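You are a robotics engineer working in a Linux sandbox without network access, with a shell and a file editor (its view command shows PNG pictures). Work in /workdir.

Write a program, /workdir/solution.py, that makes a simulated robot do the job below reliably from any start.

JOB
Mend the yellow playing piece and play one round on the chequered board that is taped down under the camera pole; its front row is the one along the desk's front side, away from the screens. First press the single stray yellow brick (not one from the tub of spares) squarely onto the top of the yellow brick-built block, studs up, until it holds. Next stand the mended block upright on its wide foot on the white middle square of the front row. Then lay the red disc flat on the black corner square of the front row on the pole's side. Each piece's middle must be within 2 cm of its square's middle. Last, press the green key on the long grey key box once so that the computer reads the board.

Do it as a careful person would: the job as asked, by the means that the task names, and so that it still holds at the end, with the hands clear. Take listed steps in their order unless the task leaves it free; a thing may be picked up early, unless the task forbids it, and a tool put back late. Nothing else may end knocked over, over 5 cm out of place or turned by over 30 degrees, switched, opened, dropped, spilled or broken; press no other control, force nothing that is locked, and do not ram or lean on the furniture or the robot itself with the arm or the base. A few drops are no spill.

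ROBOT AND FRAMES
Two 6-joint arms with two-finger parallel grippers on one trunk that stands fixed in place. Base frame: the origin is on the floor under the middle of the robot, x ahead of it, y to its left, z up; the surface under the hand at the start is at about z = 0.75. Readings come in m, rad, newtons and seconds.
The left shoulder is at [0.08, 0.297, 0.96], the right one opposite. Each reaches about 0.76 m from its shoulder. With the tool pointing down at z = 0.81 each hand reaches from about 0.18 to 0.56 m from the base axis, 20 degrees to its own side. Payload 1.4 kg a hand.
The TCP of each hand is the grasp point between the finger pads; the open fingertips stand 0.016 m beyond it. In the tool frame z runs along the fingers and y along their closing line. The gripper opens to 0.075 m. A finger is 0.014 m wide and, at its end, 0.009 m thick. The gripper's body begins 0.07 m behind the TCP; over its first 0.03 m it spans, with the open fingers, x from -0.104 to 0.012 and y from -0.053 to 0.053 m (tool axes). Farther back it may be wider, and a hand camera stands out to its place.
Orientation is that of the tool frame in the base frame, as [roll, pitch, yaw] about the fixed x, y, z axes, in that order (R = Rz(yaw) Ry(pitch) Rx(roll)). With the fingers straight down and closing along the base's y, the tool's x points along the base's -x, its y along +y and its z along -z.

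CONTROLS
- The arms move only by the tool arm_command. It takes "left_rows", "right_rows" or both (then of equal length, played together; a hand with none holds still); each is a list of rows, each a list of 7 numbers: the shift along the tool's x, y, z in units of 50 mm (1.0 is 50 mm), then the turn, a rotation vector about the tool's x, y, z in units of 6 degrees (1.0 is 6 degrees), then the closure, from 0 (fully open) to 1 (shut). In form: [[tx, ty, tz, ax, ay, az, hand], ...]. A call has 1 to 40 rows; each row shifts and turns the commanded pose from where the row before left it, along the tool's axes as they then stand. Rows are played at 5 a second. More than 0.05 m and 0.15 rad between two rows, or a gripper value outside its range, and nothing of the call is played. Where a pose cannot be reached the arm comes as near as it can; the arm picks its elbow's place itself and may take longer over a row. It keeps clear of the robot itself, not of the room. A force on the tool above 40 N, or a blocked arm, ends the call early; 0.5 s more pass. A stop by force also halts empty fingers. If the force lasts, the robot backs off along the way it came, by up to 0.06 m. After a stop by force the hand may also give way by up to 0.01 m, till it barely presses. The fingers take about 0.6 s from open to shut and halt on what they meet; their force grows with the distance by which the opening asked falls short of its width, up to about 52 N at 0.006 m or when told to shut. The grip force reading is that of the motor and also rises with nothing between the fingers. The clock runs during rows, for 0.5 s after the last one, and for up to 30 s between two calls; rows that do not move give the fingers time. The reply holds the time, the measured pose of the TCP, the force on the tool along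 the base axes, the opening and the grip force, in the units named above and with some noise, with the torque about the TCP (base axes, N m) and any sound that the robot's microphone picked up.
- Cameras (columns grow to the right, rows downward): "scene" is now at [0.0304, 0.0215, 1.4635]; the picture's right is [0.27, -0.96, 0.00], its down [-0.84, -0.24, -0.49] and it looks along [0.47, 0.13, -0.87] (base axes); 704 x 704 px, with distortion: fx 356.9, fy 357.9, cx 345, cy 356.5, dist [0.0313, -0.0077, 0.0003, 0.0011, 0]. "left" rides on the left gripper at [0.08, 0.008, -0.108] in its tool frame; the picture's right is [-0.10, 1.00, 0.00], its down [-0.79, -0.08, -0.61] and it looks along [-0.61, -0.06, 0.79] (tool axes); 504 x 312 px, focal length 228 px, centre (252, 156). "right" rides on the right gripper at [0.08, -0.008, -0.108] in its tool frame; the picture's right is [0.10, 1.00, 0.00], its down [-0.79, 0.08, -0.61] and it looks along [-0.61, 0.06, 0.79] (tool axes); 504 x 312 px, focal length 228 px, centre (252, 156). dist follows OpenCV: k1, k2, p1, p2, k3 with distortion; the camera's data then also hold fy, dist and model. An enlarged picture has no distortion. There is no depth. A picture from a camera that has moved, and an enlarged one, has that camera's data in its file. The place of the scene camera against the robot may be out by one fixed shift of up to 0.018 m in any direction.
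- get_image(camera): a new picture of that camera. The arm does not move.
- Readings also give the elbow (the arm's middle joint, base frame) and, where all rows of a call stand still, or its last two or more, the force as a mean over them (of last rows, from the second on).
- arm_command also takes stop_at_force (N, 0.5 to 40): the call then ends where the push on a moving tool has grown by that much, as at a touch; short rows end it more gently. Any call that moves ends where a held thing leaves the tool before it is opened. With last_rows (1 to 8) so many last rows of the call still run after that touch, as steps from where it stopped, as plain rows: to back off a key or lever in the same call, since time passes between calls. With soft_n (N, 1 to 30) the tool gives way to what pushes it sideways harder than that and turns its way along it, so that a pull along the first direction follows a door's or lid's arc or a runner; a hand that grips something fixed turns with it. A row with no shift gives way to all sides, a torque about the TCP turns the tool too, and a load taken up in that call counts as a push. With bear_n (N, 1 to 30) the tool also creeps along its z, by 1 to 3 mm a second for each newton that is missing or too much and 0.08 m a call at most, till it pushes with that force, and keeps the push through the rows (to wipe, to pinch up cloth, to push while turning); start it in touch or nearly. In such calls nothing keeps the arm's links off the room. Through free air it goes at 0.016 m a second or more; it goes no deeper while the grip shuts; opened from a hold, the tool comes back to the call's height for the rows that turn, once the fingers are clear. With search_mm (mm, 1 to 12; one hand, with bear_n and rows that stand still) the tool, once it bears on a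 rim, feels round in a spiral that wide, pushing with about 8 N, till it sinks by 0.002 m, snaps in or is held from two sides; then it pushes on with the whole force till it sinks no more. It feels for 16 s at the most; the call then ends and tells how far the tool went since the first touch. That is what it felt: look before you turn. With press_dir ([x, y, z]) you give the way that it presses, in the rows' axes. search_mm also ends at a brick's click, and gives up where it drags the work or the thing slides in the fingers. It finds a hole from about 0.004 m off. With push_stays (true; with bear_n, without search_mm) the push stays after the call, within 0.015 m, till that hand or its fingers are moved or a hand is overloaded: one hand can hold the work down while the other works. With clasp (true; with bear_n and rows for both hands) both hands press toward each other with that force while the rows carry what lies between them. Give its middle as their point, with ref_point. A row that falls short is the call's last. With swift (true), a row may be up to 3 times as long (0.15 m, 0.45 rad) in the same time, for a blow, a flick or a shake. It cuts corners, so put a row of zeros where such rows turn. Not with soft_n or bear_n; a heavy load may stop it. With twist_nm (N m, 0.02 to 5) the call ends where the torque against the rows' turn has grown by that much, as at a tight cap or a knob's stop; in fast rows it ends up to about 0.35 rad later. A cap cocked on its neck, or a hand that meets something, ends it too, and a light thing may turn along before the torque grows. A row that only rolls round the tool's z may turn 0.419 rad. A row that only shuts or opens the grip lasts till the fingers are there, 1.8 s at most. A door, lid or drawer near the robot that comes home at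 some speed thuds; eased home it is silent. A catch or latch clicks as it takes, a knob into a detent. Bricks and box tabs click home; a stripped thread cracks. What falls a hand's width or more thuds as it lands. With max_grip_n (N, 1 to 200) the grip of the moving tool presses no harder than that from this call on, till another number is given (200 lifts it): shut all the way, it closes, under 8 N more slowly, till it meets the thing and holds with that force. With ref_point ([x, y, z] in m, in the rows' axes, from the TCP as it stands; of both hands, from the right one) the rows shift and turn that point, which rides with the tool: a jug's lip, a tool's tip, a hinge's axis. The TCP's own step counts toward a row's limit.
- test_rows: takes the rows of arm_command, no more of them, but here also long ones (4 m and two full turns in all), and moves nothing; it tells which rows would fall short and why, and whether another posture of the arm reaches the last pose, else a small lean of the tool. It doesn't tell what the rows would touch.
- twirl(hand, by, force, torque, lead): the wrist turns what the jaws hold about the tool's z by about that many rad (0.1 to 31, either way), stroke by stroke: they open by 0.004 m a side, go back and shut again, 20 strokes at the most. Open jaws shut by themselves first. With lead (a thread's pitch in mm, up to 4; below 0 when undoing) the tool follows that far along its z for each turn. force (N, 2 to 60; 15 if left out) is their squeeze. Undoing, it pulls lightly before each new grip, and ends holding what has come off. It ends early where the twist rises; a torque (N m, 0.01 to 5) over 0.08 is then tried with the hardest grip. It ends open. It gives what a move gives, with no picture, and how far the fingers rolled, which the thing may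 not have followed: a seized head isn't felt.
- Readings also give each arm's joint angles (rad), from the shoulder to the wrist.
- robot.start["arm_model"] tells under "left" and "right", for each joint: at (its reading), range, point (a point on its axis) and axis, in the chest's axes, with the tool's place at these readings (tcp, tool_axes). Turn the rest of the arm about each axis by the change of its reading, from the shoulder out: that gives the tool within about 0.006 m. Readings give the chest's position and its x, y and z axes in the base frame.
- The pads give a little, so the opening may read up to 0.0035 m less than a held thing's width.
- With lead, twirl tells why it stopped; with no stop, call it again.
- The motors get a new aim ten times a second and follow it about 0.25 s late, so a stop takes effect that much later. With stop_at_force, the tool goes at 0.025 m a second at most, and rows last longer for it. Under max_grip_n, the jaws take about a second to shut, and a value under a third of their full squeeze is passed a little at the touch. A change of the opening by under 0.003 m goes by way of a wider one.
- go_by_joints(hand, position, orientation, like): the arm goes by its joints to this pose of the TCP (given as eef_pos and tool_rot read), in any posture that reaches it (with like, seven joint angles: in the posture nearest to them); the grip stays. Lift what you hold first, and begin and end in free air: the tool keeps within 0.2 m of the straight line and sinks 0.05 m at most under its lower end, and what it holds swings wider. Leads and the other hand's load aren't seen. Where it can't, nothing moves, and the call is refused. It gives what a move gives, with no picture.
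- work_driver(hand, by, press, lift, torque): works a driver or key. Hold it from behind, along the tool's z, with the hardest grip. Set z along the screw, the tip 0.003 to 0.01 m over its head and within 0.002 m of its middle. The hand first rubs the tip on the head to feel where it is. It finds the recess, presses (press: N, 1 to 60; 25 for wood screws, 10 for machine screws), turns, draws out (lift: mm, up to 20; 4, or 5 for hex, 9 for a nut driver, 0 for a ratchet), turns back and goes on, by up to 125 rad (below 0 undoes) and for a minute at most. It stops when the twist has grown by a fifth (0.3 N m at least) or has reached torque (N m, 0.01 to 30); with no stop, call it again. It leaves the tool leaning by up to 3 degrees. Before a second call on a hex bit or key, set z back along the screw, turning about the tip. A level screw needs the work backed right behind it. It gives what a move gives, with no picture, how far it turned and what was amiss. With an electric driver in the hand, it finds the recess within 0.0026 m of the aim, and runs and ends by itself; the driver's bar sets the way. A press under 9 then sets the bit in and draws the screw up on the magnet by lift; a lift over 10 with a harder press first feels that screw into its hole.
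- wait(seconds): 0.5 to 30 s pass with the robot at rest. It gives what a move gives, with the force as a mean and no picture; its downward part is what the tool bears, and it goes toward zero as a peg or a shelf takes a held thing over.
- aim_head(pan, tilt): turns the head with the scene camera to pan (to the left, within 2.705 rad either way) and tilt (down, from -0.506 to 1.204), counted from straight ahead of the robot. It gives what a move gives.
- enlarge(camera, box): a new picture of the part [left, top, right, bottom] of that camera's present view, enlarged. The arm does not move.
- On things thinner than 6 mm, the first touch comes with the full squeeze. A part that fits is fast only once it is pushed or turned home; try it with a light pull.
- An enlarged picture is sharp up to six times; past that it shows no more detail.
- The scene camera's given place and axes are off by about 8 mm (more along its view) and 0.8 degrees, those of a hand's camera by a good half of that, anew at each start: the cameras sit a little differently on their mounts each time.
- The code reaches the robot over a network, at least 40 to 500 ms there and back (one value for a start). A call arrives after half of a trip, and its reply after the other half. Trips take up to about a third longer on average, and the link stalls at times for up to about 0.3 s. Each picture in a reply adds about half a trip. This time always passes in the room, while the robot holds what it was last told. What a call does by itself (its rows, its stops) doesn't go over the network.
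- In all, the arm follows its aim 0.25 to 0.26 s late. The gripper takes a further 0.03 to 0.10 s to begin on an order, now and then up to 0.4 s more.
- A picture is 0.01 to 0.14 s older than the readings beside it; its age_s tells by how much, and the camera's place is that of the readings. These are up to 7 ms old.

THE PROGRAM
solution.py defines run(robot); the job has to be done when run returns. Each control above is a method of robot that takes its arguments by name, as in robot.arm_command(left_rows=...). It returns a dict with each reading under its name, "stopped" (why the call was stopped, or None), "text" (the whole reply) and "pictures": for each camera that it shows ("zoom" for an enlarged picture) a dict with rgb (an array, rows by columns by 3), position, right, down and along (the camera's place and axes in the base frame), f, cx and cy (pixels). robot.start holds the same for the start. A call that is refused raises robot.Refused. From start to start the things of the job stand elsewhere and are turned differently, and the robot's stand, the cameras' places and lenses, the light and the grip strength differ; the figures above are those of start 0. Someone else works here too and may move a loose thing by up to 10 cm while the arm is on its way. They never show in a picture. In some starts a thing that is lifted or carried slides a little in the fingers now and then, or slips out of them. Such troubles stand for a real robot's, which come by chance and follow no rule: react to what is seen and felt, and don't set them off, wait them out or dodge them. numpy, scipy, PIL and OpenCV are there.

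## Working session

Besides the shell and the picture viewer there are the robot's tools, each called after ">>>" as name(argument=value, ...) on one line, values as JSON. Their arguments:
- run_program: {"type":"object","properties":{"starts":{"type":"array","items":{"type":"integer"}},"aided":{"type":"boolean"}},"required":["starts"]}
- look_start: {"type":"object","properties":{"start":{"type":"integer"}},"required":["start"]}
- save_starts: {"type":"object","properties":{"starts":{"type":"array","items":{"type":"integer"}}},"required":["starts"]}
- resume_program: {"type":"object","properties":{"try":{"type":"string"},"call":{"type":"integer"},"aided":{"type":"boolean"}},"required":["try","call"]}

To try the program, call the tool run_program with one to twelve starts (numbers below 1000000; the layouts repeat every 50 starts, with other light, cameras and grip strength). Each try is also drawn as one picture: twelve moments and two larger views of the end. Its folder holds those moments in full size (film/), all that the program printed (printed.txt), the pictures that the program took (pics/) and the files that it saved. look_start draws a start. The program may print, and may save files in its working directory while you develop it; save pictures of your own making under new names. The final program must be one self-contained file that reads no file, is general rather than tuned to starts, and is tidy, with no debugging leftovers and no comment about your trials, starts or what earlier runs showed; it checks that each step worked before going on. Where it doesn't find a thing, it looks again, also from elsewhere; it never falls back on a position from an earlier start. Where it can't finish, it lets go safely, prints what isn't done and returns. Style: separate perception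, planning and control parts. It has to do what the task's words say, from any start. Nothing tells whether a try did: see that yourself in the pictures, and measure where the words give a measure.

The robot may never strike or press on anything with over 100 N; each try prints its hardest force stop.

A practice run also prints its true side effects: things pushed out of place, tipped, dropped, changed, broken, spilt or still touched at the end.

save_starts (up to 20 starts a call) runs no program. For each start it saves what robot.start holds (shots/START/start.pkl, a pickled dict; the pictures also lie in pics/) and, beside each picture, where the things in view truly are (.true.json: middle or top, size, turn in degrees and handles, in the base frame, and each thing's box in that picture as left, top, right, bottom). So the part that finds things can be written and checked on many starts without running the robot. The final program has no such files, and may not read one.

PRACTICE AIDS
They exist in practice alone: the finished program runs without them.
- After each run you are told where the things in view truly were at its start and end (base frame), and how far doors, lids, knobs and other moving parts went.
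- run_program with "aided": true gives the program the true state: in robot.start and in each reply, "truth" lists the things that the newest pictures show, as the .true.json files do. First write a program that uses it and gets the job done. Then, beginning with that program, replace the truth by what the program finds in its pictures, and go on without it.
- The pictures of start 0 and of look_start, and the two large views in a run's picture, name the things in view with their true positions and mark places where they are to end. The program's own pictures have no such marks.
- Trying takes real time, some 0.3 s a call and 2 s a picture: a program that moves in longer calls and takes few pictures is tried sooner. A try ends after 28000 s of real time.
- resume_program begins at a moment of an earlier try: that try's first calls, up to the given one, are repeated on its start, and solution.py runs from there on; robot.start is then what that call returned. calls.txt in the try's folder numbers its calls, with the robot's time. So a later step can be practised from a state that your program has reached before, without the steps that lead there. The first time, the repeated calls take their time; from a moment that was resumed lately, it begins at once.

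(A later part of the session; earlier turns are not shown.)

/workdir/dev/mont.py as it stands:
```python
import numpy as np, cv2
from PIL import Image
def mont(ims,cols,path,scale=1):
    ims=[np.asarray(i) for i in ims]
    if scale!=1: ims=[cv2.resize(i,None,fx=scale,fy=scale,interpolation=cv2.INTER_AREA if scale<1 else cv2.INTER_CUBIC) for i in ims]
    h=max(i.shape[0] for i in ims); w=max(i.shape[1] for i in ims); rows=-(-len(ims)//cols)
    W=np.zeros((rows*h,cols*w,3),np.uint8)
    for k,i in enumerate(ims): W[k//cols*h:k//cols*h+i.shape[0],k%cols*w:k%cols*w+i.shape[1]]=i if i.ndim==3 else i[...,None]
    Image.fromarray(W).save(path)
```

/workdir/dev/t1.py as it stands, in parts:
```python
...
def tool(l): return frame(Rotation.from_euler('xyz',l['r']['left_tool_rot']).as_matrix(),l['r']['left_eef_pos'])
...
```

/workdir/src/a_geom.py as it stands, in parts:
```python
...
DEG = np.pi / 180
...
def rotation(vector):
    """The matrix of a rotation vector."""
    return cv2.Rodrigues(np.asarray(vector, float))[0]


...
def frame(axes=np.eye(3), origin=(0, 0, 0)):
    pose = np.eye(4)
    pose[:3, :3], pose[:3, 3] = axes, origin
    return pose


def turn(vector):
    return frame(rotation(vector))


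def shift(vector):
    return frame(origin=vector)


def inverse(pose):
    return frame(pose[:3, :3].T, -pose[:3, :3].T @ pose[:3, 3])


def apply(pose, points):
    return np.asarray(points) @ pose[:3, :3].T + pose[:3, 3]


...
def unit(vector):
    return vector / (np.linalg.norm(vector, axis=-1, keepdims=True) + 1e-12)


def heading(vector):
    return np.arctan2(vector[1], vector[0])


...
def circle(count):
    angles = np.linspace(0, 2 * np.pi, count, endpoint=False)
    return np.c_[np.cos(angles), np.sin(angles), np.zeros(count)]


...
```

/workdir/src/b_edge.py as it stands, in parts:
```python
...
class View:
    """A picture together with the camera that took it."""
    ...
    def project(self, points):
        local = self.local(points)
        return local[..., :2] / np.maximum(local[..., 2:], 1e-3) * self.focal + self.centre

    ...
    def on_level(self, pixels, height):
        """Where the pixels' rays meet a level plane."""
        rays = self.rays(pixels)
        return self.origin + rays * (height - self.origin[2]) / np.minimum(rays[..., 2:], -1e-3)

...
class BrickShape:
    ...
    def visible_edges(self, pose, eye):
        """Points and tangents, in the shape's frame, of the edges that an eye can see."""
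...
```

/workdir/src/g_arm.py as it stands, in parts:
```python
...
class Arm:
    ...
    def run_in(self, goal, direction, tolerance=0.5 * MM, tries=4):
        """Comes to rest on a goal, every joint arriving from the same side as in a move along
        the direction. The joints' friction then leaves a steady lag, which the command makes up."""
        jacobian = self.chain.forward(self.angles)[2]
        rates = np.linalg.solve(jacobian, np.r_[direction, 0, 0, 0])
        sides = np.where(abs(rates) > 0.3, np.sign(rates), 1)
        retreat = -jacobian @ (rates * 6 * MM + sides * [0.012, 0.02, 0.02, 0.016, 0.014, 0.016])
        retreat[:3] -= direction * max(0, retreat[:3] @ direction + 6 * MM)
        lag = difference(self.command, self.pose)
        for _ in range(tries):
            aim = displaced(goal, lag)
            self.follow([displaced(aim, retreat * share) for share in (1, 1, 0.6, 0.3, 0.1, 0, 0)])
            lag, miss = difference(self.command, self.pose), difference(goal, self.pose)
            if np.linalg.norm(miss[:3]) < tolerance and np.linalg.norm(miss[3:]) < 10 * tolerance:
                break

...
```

View /workdir/dev/m2.png

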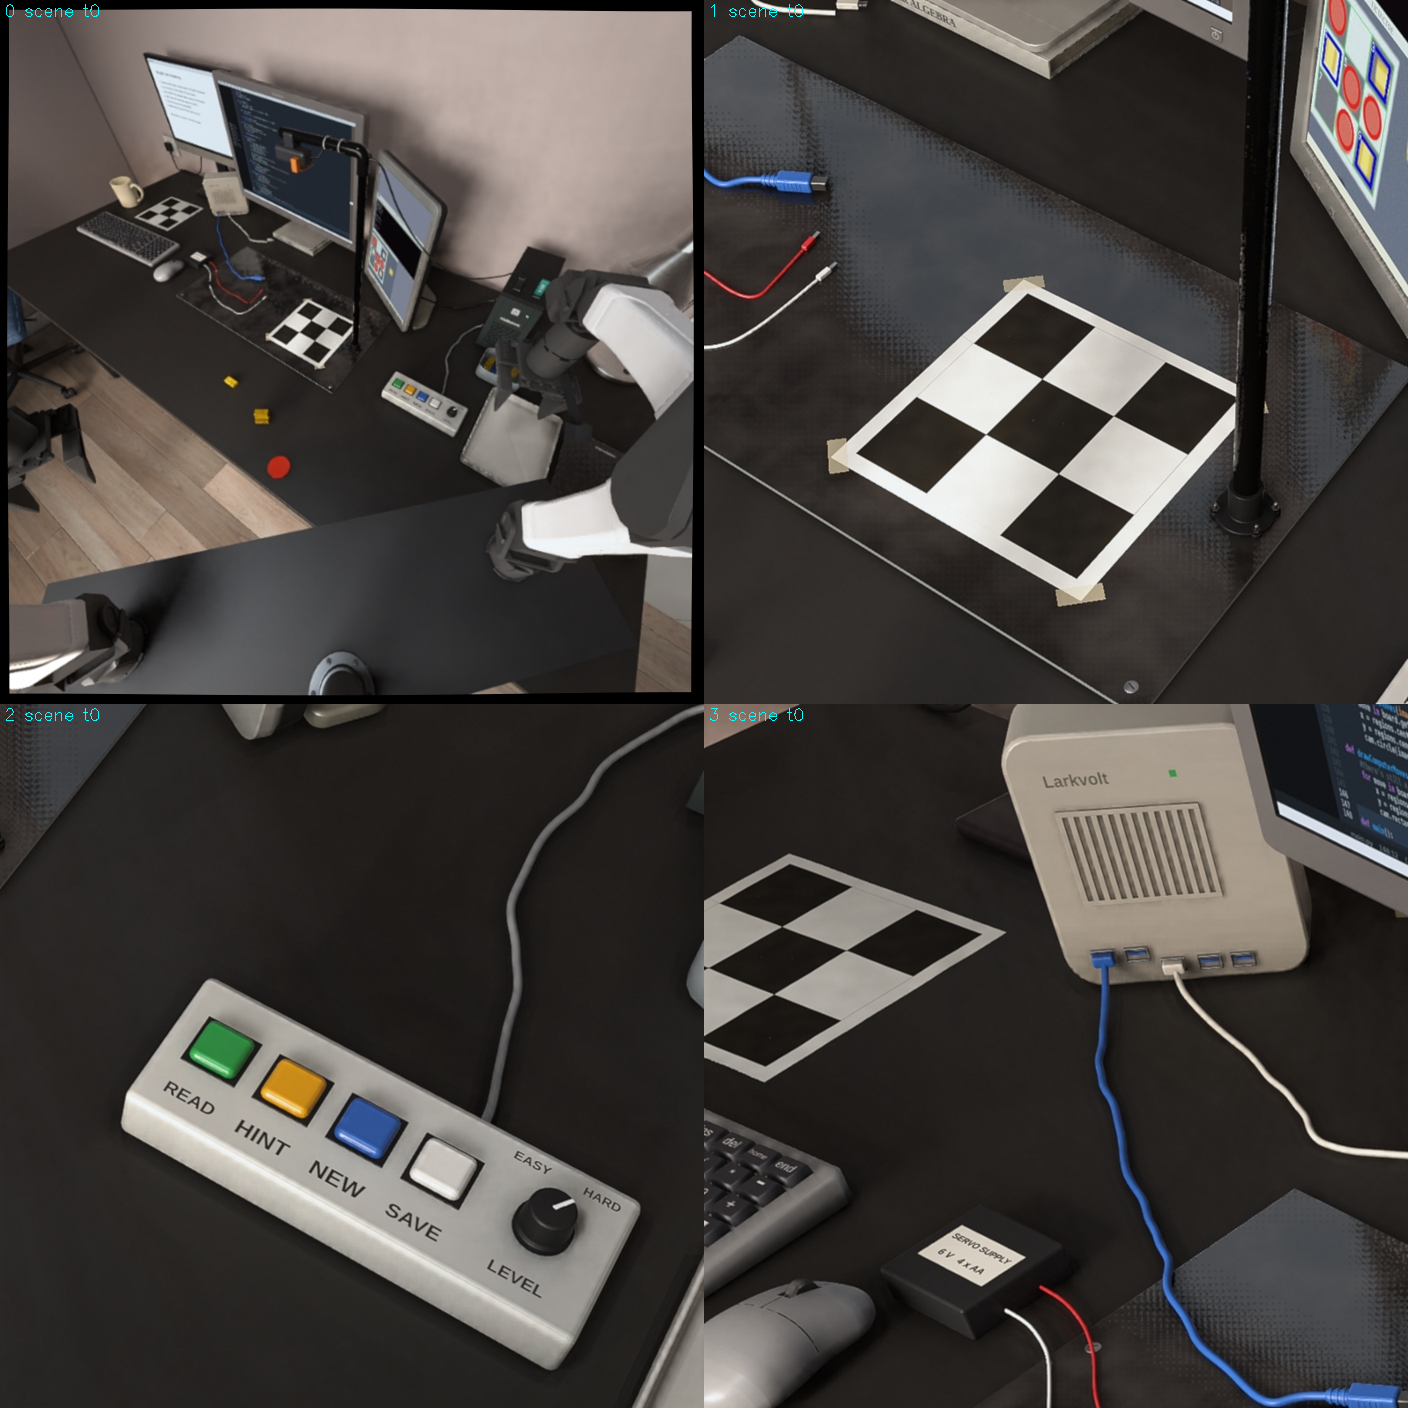

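View /workdir/dev/m1.png

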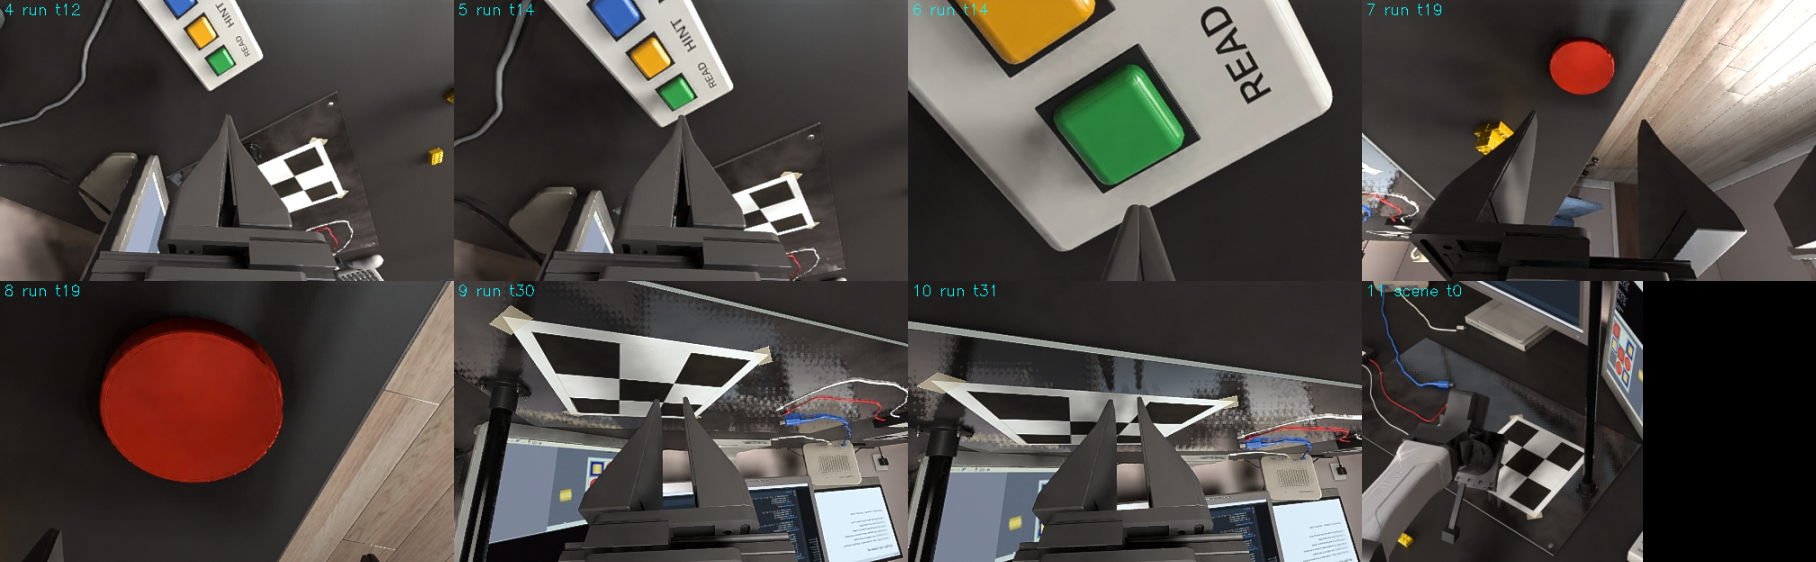

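```bash
cd /workdir/src && cat > e_chain.py <<'EOF'


# ======================================================================================
# Planning
# ======================================================================================

MOVING_JOINTS = [0, 1, 3, 4, 5, 6]
JOINT_STIFFNESS = np.array([80, 80, 80, 10, 10, 10])      # N m / rad
FINGERS_DOWN = turn(Y * np.pi)


def tool_pose(position, yaw, lean=0.0):
    """Fingers down with the hand camera behind; a lean points the fingers forward."""
    return shift(position) @ turn(Z * yaw) @ turn(-Y * lean) @ FINGERS_DOWN


def dot(a, b):
    return (a * b).sum(-1)


class Chain:
    """The kinematics of one arm: a turret, three parallel joints and two at the wrist."""

    def __init__(self, start, side):
        model = start["arm_model"][side]
        chest = frame(np.array(start["chest axes"]).T, start["chest position"])
        self.rest = np.array(model["at"])[MOVING_JOINTS]
        self.low, self.high = np.array(model["range"])[MOVING_JOINTS].T
        self.points = apply(chest, np.array(model["point"])[MOVING_JOINTS])
        self.axes = unit(np.array(model["axis"])[MOVING_JOINTS] @ chest[:3, :3].T)
        self.tool = chest @ frame(np.array(model["tool_axes"]).T, model["tcp"])
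        self.tool[:3, :3] = Rotation.from_matrix(self.tool[:3, :3]).as_matrix()
        self.turret, shoulder, elbow, forearm_end, hand_joint, roll_joint = self.points
        wrist = hand_joint + self.axes[4] * dot(roll_joint - hand_joint, self.axes[4])
        self.wrist_in_tool = apply(inverse(self.tool), wrist)
        outward = np.cross(self.axes[1], Z)
        flat = lambda vector: dot(vector, outward) + 1j * dot(vector, Z)
        self.shoulder, self.wrist_link = flat(shoulder - self.turret), flat(wrist - forearm_end) / flat(self.axes[4])
        self.upper_arm, self.forearm = abs(flat(elbow - shoulder)), abs(flat(forearm_end - elbow))
        self.zero = self.rest - self._link_angles(self.tool)

    def forward(self, angles):
        """The tool's pose and the Jacobian."""
        axes, origin = np.eye(3), np.zeros(3)
        places, directions = np.zeros((2, 6, 3))
        for i, (point, axis) in enumerate(zip(self.points, self.axes)):
            places[i], directions[i] = axes @ point + origin, axes @ axis
            axes = axes @ rotation(axis * (angles[i] - self.rest[i]))
            origin = places[i] - axes @ point
        pose = frame(axes, origin) @ self.tool
        return pose, np.r_[np.cross(directions, pose[:3, 3] - places).T, directions.T]

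    def _link_angles(self, poses):
        wrist = poses[..., :3, :3] @ self.wrist_in_tool + poses[..., :3, 3] - self.turret
        outward = unit(wrist * [1, 1, 0])
        across, back, camera_side = np.cross(Z, outward), -poses[..., :3, 2], poses[..., :3, 0]
        flat = lambda vector: dot(vector, outward) + 1j * dot(vector, Z)
        hinge = unit(np.cross(across, back))
        reach = flat(wrist) - self.wrist_link * flat(hinge) - self.shoulder
        cosine = (abs(reach) ** 2 - self.upper_arm ** 2 - self.forearm ** 2) / (2 * self.upper_arm * self.forearm)
        bend = np.arccos(np.clip(cosine, -1, 1))
        upper = np.angle(reach) + np.angle(self.upper_arm + self.forearm * np.exp(1j * bend))
        return np.stack([-np.arctan2(outward[..., 1], outward[..., 0]), -upper, bend,
                         upper - bend - np.angle(flat(hinge)), -np.arcsin(np.clip(dot(back, across), -1, 1)),
                         np.arctan2(dot(camera_side, np.cross(hinge, back)), -dot(camera_side, hinge))], -1)

    def solve(self, poses):
        """Joint angles for any number of tool poses; out of reach, the elbow is straight."""
        return self._link_angles(poses) + self.zero

    def slack(self, poses):
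        """How far, in radians, the most cramped joint stays from its limit or from a straight elbow."""
        angles = self.solve(poses)
        room = np.minimum(angles - self.low, self.high - angles)
        room[..., 2] = np.minimum(room[..., 2], (angles[..., 2] - self.zero[2] - 0.2) / 2)
        return room.min(-1)
EOF
sed -i 's/self.chain.forward(self.angles)\[2\]/self.chain.forward(self.angles)[1]/' g_arm.py
cd ../dev; cat > ld.py <<'EOF'
import sys,pickle,glob,time; sys.path.insert(0,'/workdir/dev')
exec(''.join(open(f).read() for f in sorted(glob.glob('/workdir/src/*.py'))))
from mont import mont; from lay import layout
np.set_printoptions(precision=1,suppress=True,linewidth=220)
def desc(T): return np.r_[T[:3,3]*1e3,np.degrees([-T[1,2],T[0,2],heading(T[:3,0])])]
def mmdeg(d): return np.r_[d[:3]*1e3,np.degrees(d[3:])]
def start(i): return pickle.load(open(f'/workdir/shots/{i}/start.pkl','rb'))
def runlog(n,s='*'): return pickle.load(open(sorted(glob.glob('/workdir/runs/%03d_start%s'%(n,s)))[0]+'/log.pkl','rb'))
def mkview(l): v=View.__new__(View); v.__dict__.update(l['view']); return v
def pics(D): return [l for l in D['log'] if l['kind']=='pic']
def over(v,S,T,s=1.0,im=None):
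    im=cv2.resize(v.rgb,None,fx=s,fy=s,interpolation=cv2.INTER_CUBIC) if im is None else im
    for u in v.project(apply(T,S.visible_edges(T,v.origin)[0])): cv2.circle(im,tuple(np.round(((u+.5)*s-.5)*16).astype(int)),8,(255,0,255),-1,cv2.LINE_AA,4)
    return im
EOF
cat > t3.py <<'EOF'
exec(open('ld.py').read())
rng=np.random.default_rng(0)
for i,h in((0,'left'),(0,'right'),(11,'right')):
    C=Chain(start(i),h); E=[]
    for k in range(200):
        q=np.array([0,0.5,1.7,0.3,1.57,0])+rng.uniform(-1,1,6)*[1,.5,1,1,.8,2]
        T=C.forward(q)[0]; E.append(C.solve(T)-q)
    print(h,np.percentile(abs(np.array(E)),90,axis=0)*1e3,C.zero*1e3,C.upper_arm,C.forearm,C.wrist_in_tool*1e3)
for r in(0.15,0.2,0.25,0.3,0.35,0.4,0.45,0.5,0.55,0.6,0.65,0.68):
    out=[]
    for yaw in(0,30,60,90):
        L=np.arange(-80,81,1); T=np.array([tool_pose([0.06+r,-0.3,0.785],yaw*DEG,l*DEG) for l in L]); ok=L[C.slack(T)>0.12]
        out.append((int(ok.min()),int(ok.max())) if len(ok) else None)
    print(r,out)
D=runlog(14,11); P=pics(D); Bd=frame(rotation(-Z*45*DEG),[0.666,-0.012,0.753])
v=mkview(P[1]); f=lambda v,u,z:apply(inverse(Bd),v.on_level(np.array(u,float),z))*1e3
print('board corners',[f(v,u,0.753) for u in([128,456],[319,284],[376,599],[153,454],[373,578],[338,380],[355,473])],'pole',f(v,[541,517],0.757),'screw',f(v,[427,687],0.753),'acrylic',f(v,[0,447],0.753),f(v,[410,700],0.753),f(v,[703,370],0.753),'tablet',f(v,[588,150],0.79),f(v,[703,335],0.79))
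v=mkview(P[0]); print('tablet',f(v,[365,292],0.79),f(v,[407,331],0.79),'desk edge',f(v,[20,290],0.75),f(v,[310,522],0.75),'tub',f(v,[497,368],0.76))
v=mkview(P[2]); print('key',[f(v,np.array(u)-[0,704],0.78) for u in([209,1016],[262,1044],[235,1086],[181,1056],[429,1133],[484,1163],[459,1207],[404,1176],[210,979],[642,1203])])
EOF
python3 t3.py
```

```text
left [0.1 0.1 0.2 0.1 0.1 0.1] [  -0.1 1570.9  240.3 1330.4 1570.7    0.2] 0.2640152456465128 0.25229166089293553 [ -44.     0.1 -166.3]
right [3321.5  532.4 1410.8  918.  1437.9 4763.2] [1626.1 1377.6  -96.  1860.2 1581.5 1622.4] 0.2639937314706933 0.25229447568908525 [ -44.1    0.  -166.3]
right [2412.1  519.  1328.9  917.4 1388.4 3646.8] [ 781.6 1387.6 -108.6 1862.8 1559.7  781.3] 0.2639717029913924 0.2522229268811196 [ -44.     0.1 -166.3]
0.15 [(-69, 56), (-73, 55), (-80, 22), (-80, -8)]
0.2 [(-56, 68), (-61, 80), (-72, 25), (-80, -15)]
0.25 [(-45, 78), (-49, 80), (-63, 29), (-80, -22)]
0.3 [(-35, 80), (-39, 80), (-53, 33), (-76, -28)]
0.35 [(-25, 80), (-28, 80), (-43, 40), (-71, -34)]
0.4 [(-15, 80), (-18, 80), (-30, 80), (-65, -39)]
0.45 [(-4, 80), (-5, 80), (-15, 80), (-53, -43)]
0.5 [(16, 80), (14, 80), (7, 80), None]
0.55 [(44, 80), (53, 80), None, None]
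0.6 [None, None, None, None]
0.65 [None, None, None, None]
0.68 [None, None, None, None]
board corners [array([-83.6,  62.4,   0. ]), array([96.4, 55.9,  0. ]), array([ -82.9, -124.1,    0. ]), array([-73.9,  50.9,   0. ]), array([ -72.3, -114.1,    0. ]), array([36.3, -5.9,  0. ]), array([-17.1, -59.6,   0. ])] pole [  15.2 -171.7    4. ] screw [-113.5 -181.4    0. ] acrylic [-121.9  131.7    0. ] [-125.2 -178.4    0. ] [ 172.  -192.2    0. ] tablet [270.6 -42.8  37. ] [ 165.6 -191.1   37. ]
tablet [191.3 -94.6  37. ] [ 127.2 -269.    37. ] desk edge [-377.1  839.8   -3. ] [-388.4 -328.3   -3. ] tub [ 172.2 -514.9    7. ]
key [array([ -12.9, -312.7,   27. ]), array([ -12.6, -337.3,   27. ]), array([ -36.2, -337.5,   27. ]), array([ -36.1, -312.5,   27. ]), array([ -12. , -411.8,   27. ]), array([ -12.1, -435.4,   27. ]), array([ -35.1, -435.3,   27. ]), array([ -34.9, -411.8,   27. ]), array([   3.4, -304.3,   27. ]), array([   6.2, -493.6,   27. ])]
```

```bash
cd /workdir; ls; ls src dev; wc -l src/*.py dev/*.py; cat src/a_geom.py src/b_edge.py
```

```text
dev
pics
runs
shots
solution.py
src
start0
dev:
__pycache__
an1.py
an2.py
an3.py
exp.py
fing.py
fing2.py
fing3.py
finger.pkl
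fit.py
fit2.py
kin.py
lay.py
ld.py
lib.py
logx.py
m1.png
m2.png
mk.sh
mont.py
summ.py
t1.py
t2.py
t3.py
v.py
w.py
x0.py
x1.py
x2.py
x3.py

src:
a_geom.py
b_edge.py
c_hand.py
e_chain.py
g_arm.py
   88 src/a_geom.py
  242 src/b_edge.py
   39 src/c_hand.py
   76 src/e_chain.py
  110 src/g_arm.py
    9 dev/an1.py
   43 dev/an2.py
   11 dev/an3.py
   46 dev/exp.py
   19 dev/fing.py
   40 dev/fing2.py
   33 dev/fing3.py
   85 dev/fit.py
   81 dev/fit2.py
   54 dev/kin.py
   12 dev/lay.py
   14 dev/ld.py
   44 dev/lib.py
   24 dev/logx.py
    9 dev/mont.py
   14 dev/summ.py
   22 dev/t1.py
   18 dev/t2.py
   19 dev/t3.py
   11 dev/v.py
   16 dev/w.py
   33 dev/x0.py
   65 dev/x1.py
   32 dev/x2.py
   17 dev/x3.py
 1326 total
"""Mend the yellow block, set it and the red disc on the taped board, press the green key.

The file has four parts: geometry, perception, planning and control. Poses are 4 x 4
matrices in the base frame, lengths are in metres and angles in radians.
"""
import itertools

import cv2
import numpy as np
from scipy.ndimage import gaussian_filter1d
from scipy.optimize import least_squares, minimize
from scipy.spatial import ConvexHull
from scipy.spatial.transform import Rotation

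# ======================================================================================
# Geometry
# ======================================================================================

MM = 0.001
DEG = np.pi / 180
X, Y, Z = np.eye(3)


def rotation(vector):
    """The matrix of a rotation vector."""
    return cv2.Rodrigues(np.asarray(vector, float))[0]


def rotvec(matrix):
    """The rotation vector of a matrix."""
    return Rotation.from_matrix(matrix).as_rotvec()


def frame(axes=np.eye(3), origin=(0, 0, 0)):
    pose = np.eye(4)
    pose[:3, :3], pose[:3, 3] = axes, origin
    return pose


def turn(vector):
    return frame(rotation(vector))


def shift(vector):
    return frame(origin=vector)


def inverse(pose):
    return frame(pose[:3, :3].T, -pose[:3, :3].T @ pose[:3, 3])


def apply(pose, points):
    return np.asarray(points) @ pose[:3, :3].T + pose[:3, 3]


def turned_about(pose, vector, point):
    """The pose after a rotation about a point, both given in the pose's parent frame."""
    return shift(point) @ turn(vector) @ shift(-np.asarray(point)) @ pose


def difference(goal, pose):
    """Shift and rotation vector, along the base axes, that take a pose to a goal."""
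    return np.r_[goal[:3, 3] - pose[:3, 3], rotvec(goal[:3, :3] @ pose[:3, :3].T)]


def displaced(pose, step):
    """The pose after a step as `difference` gives it."""
    return frame(rotation(step[3:]) @ pose[:3, :3], pose[:3, 3] + step[:3])


def unit(vector):
    return vector / (np.linalg.norm(vector, axis=-1, keepdims=True) + 1e-12)


def heading(vector):
    return np.arctan2(vector[1], vector[0])


def level_distance(a, b):
    return float(np.hypot(a[0] - b[0], a[1] - b[1]))


def circle(count):
    angles = np.linspace(0, 2 * np.pi, count, endpoint=False)
    return np.c_[np.cos(angles), np.sin(angles), np.zeros(count)]


CORNERS = np.array(list(itertools.product((-1, 1), repeat=3)))


# ======================================================================================
# Perception
# ======================================================================================

STUD_PITCH = 8 * MM
BRICK = np.array([31.8, 15.8, 9.6]) * MM


class View:
    """A picture together with the camera that took it."""

    def __init__(self, picture, pose=None):
        self.rgb = picture["rgb"]
        self.pose = self.stated_pose(picture) if pose is None else pose
        self.origin = self.pose[:3, 3]
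        self.focal = np.array([picture["f"], picture.get("fy") or picture["f"]])
        self.centre = np.array([picture["cx"], picture["cy"]]) - 0.5
        self.size = np.array(self.rgb.shape[1::-1])
        if picture.get("dist") is not None:
            matrix = np.array([[self.focal[0], 0, self.centre[0]], [0, self.focal[1], self.centre[1]], [0, 0, 1]])
            self.rgb = cv2.undistort(self.rgb, matrix, np.array(picture["dist"], float))

    @staticmethod
    def stated_pose(picture):
        axes = np.array([picture["right"], picture["down"], picture["along"]]).T
        return frame(Rotation.from_matrix(axes).as_matrix(), picture["position"])

    def local(self, points):
        return (np.asarray(points) - self.origin) @ self.pose[:3, :3]

    def project(self, points):
        local = self.local(points)
        return local[..., :2] / np.maximum(local[..., 2:], 1e-3) * self.focal + self.centre

    def rays(self, pixels):
        flat = (np.asarray(pixels, float) - self.centre) / self.focal
        return unit(np.concatenate([flat, np.ones_like(flat[..., :1])], -1) @ self.pose[:3, :3].T)

    def on_level(self, pixels, height):
        """Where the pixels' rays meet a level plane."""
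        rays = self.rays(pixels)
        return self.origin + rays * (height - self.origin[2]) / np.minimum(rays[..., 2:], -1e-3)

    def contains(self, pixels, margin=0):
        return ((pixels >= margin) & (pixels <= self.size - 1 - margin)).all(-1)

    def scale_at(self, point):
        """Pixels to the metre at a point."""
        return self.focal[0] / self.local(point)[2]

    def outline(self, solids, scale=1.0):
        """The mask of convex solids, each given by its corners."""
        mask = np.zeros((int(self.size[1] * scale), int(self.size[0] * scale)), np.uint8)
        for corners in solids:
            pixels = np.clip((self.project(corners) + 0.5) * scale - 0.5, -2e4, 2e4)
            cv2.fillConvexPoly(mask, cv2.convexHull(np.round(pixels * 16).astype(np.int32)), 1, shift=4)
        return mask

    def edge_normals(self, points, tangents):
        """The pixels of points on edges, and the edges' normals in the picture."""
        pixels = self.project(points)
        along = self.project(points + tangents * 1e-4) - pixels
        return pixels, unit(np.stack([along[..., 1], -along[..., 0]], -1))


def sample(image, pixels):
    """Values of an image between its pixels; zero outside."""
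    flat = np.ascontiguousarray(pixels, np.float32).reshape(-1, pixels.shape[-2], 2)
    values = cv2.remap(image, flat, None, cv2.INTER_LINEAR, borderValue=0)
    return values.reshape(pixels.shape[:-1] + image.shape[2:])


class BrickShape:
    """Edges and solids of the single brick (no storeys) or of the block (foot and storeys).

    The origin lies in the middle of the underside and x runs along the bricks.
    """

    def __init__(self, storeys):
        self.storeys = storeys
        self.height = (storeys + 1) * BRICK[2]
        self.middle = Z * self.height / 2
        columns = STUD_PITCH * np.array([-1.5, -0.5, 0.5, 1.5])
        studs = [(x, y, self.height) for x in columns for y in columns[1:3]]
        seats = [(0, 0, level * BRICK[2]) for level in range(bool(storeys), storeys + 1)]
        if storeys:
            seats += [(0, -STUD_PITCH, 0), (0, STUD_PITCH, 0)]
            studs += [(x, y, BRICK[2]) for x in columns for y in columns[::3]]
        self.bricks = np.array(seats) + Z * BRICK[2] / 2
        self.solids = [middle + CORNERS * BRICK / 2 for middle in self.bricks]
        self.solids += [np.r_[circle(8), circle(8) + Z * 0.75] * 2.4 * MM + stud for stud in studs]
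        edges = [edge for middle in self.bricks for edge in self._box_edges(middle)]
        for stud in np.array(studs):
            edges.append(self._ring(stud + Z * 1.8 * MM, 2.35 * MM, 16, Z))
            edges.append(self._ring(stud + Z * 1.8 * MM, 0.85 * MM, 8, Z))
            edges.append(self._ring(stud, 2.4 * MM, 16, circle(16)))
        self.points, self.tangents, self.facing = np.concatenate(edges, 1)

    @staticmethod
    def _box_edges(middle):
        for axis in range(3):
            steps = np.linspace(-1, 1, int(BRICK[axis] / (0.9 * MM)) + 2)[1:-1, None]
            along = np.eye(3)[axis]
            for corner in CORNERS[CORNERS[:, axis] == 1]:
                points = middle + (corner * (1 - along) + steps * along) * BRICK / 2
                yield np.stack(np.broadcast_arrays(points, along, np.zeros(3)))

    @staticmethod
    def _ring(middle, radius, count, facing):
        ring = circle(count)
        return np.stack(np.broadcast_arrays(middle + radius * ring, np.cross(ring, Z), facing))

    def placed(self, pose):
        return [apply(pose, solid) for solid in self.solids]

    def visible_edges(self, pose, eye):
        """Points and tangents, in the shape's frame, of the edges that an eye can see."""
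        sight = unit(apply(inverse(pose), eye) - self.points) + 1e-9
        seen = ((self.facing * sight).sum(1) > 0.12) | ~self.facing.any(1)
        for middle in self.bricks:
            near = (middle - BRICK / 2 + 1e-5 - self.points) / sight
            far = (middle + BRICK / 2 - 1e-5 - self.points) / sight
            enters, leaves = np.minimum(near, far).max(1), np.maximum(near, far).min(1)
            seen &= ~((enters < leaves) & (leaves > 0))
        return self.points[seen], self.tangents[seen]


class EdgeFitter:
    """Finds the pose at which a shape's edges lie on the edges of one view."""

    BINS = 8

    def __init__(self, view, hidden=()):
        self.view = view
        self.open = 1 - cv2.dilate(view.outline(hidden), np.ones((7, 7), np.uint8)).astype(np.float32)
        rgb = view.rgb.astype(np.float32)
        light = rgb[..., :2].mean(2)
        norm = 32 * (cv2.GaussianBlur(light, (0, 0), 5) + 15)
        self.tensor = np.zeros(light.shape + (2,), np.float32)
        for channel in (light, light - rgb[..., 2]):
            smooth = cv2.GaussianBlur(channel, (0, 0), 0.8)
            gx, gy = cv2.Scharr(smooth, cv2.CV_32F, 1, 0) / norm, cv2.Scharr(smooth, cv2.CV_32F, 0, 1) / norm
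            self.tensor += np.dstack([gx * gx - gy * gy, 2 * gx * gy])

    @staticmethod
    def _across(tensor, normals):
        nx, ny = normals[..., 0], normals[..., 1]
        return np.sqrt(np.clip(tensor[..., 0] * (nx * nx - ny * ny) + tensor[..., 1] * 2 * nx * ny, 0, None))

    def _profiles(self, pixels, normals, offsets):
        """Edge strength along each point's normal."""
        spots = pixels[:, None] + normals[:, None] * offsets[:, None]
        return self._across(sample(self.tensor, spots), normals[:, None])

    def _edges(self, shape, pose):
        points, tangents = shape.visible_edges(pose, self.view.origin)
        clear = sample(self.open, self.view.project(apply(pose, points))) > 0.9
        return points[clear], tangents[clear]

    def _in_picture(self, pose, points, tangents):
        return self.view.edge_normals(apply(pose, points), tangents @ pose[:3, :3].T)

    def score(self, shape, pose):
        """From 0 to 1: how well the picture shows the edges of the shape at this pose."""
        points, tangents = self._edges(shape, pose)
        if len(points) < 40:
            return 0.0
        strength = self._profiles(*self._in_picture(pose, points, tangents), np.array([-0.7, 0, 0.7])).max(1)
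        return float((strength / (strength + 0.03)).mean())

    def refine(self, shape, pose, widths=(3, 2, 1.5, 1.5, 1.2, 1.2)):
        """Draws the shape's edges onto the nearest edges of the picture."""
        for width in widths:
            points, tangents = self._edges(shape, pose)
            if len(points) < 40:
                break
            pixels, normals = self._in_picture(pose, points, tangents)
            offsets = np.arange(-2.5 * width - 2, 2.5 * width + 2.01, 0.25)
            strength = gaussian_filter1d(self._profiles(pixels, normals, offsets), 3.5, axis=1)
            peaks = (strength >= np.roll(strength, 1, 1)) & (strength > np.roll(strength, -1, 1))
            peaks[:, [0, -1]] = False
            merit = peaks * strength / (strength + 0.04) * np.exp(-0.5 * (offsets / (1.5 * width)) ** 2)
            targets = pixels + normals * offsets[merit.argmax(1), None]
            for _ in range(4):
                placed = apply(pose, points)
                local = self.view.local(placed)
                miss = ((self.view.project(placed) - targets) * normals).sum(1)
                slope = np.c_[normals, -(normals * local[:, :2]).sum(1) / local[:, 2]] / local[:, 2:]
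                slope = slope @ self.view.pose[:3, :3].T * self.view.focal[0]
                jacobian = np.c_[slope, np.cross(placed - pose[:3, 3], slope)]
                weighted = jacobian.T * merit.max(1) / (1 + (miss / (0.6 * width)) ** 2)
                damping = np.diag([1e4] * 3 + [30] * 3)
                pose = displaced(pose, -np.linalg.solve(weighted @ jacobian + damping, weighted @ miss))
        return pose

    def _response_maps(self, border):
        """Half-size maps of edge strength, one for each edge direction."""
        maps = []
        for normal in circle(2 * self.BINS)[:self.BINS]:
            strength = self._across(self.tensor, normal)
            strength = cv2.GaussianBlur(cv2.dilate(strength / (strength + 0.05), np.ones((3, 3))), (0, 0), 1.2)
            strength -= 0.7 * cv2.GaussianBlur(strength, (0, 0), 7)
            maps.append(np.pad((strength * self.open)[::2, ::2], border))
        return np.array(maps)

    def search(self, shape, guesses, radius, tries=4):
        """Slides each guess over the picture by up to `radius`; returns the best score and pose."""
        scale = self.view.scale_at(apply(guesses[0], shape.middle))
        reach = int(np.clip(radius * scale / 2, 2, 24))
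        maps = self._response_maps(2 * reach)
        windows = np.lib.stride_tricks.sliding_window_view(maps, (2 * reach + 1,) * 2, (1, 2))
        found, seen_at = [], None
        for pose in guesses:
            if seen_at is None or np.trace(seen_at[:3, :3].T @ pose[:3, :3]) < 1 + 2 * np.cos(12 * DEG):
                seen_at = pose
                points, tangents = (a[::2] for a in shape.visible_edges(pose, self.view.origin))
            pixels, normals = self._in_picture(pose, points, tangents)
            bins = np.round(heading(normals.T) / np.pi * self.BINS).astype(int) % self.BINS
            cells = np.clip(np.round(pixels / 2).astype(int) + reach, 0, np.array(windows.shape[2:0:-1]) - 1)
            response = windows[bins, cells[:, 1], cells[:, 0]].mean(0)
            row, column = np.unravel_index(response.argmax(), response.shape)
            found.append((response.max(), pose, 2 * (np.array([column, row]) - reach)))
        results = []
        for _, pose, slide in sorted(found, key=lambda item: -item[0])[:tries]:
            step = self.view.pose[:3, :2] @ slide / self.view.scale_at(apply(pose, shape.middle))
            pose = self.refine(shape, shift(step) @ pose)
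            results.append((self.score(shape, pose), pose))
        return max(results, key=lambda item: item[0])


def poses_around(shape, pose, eye, tilt, yaw, depth):
    """Guesses around a pose, within so much tilt, yaw and distance from the eye."""
    def span(limit, step):
        return np.linspace(-limit, limit, 2 * int(round(limit / step)) + 1) if limit >= step / 2 else [0]
    middle = apply(pose, shape.middle)
    sight = unit(middle - eye)
    across = unit(np.cross(Z, sight))
    return [shift(sight * d) @ turned_about(pose, a * across + b * np.cross(across, Z) + c * Z, middle)
            for c in span(yaw, 3 * DEG) for a in span(tilt, 3 * DEG) for b in span(tilt, 4 * DEG)
            for d in span(depth, 4 * MM)]
```

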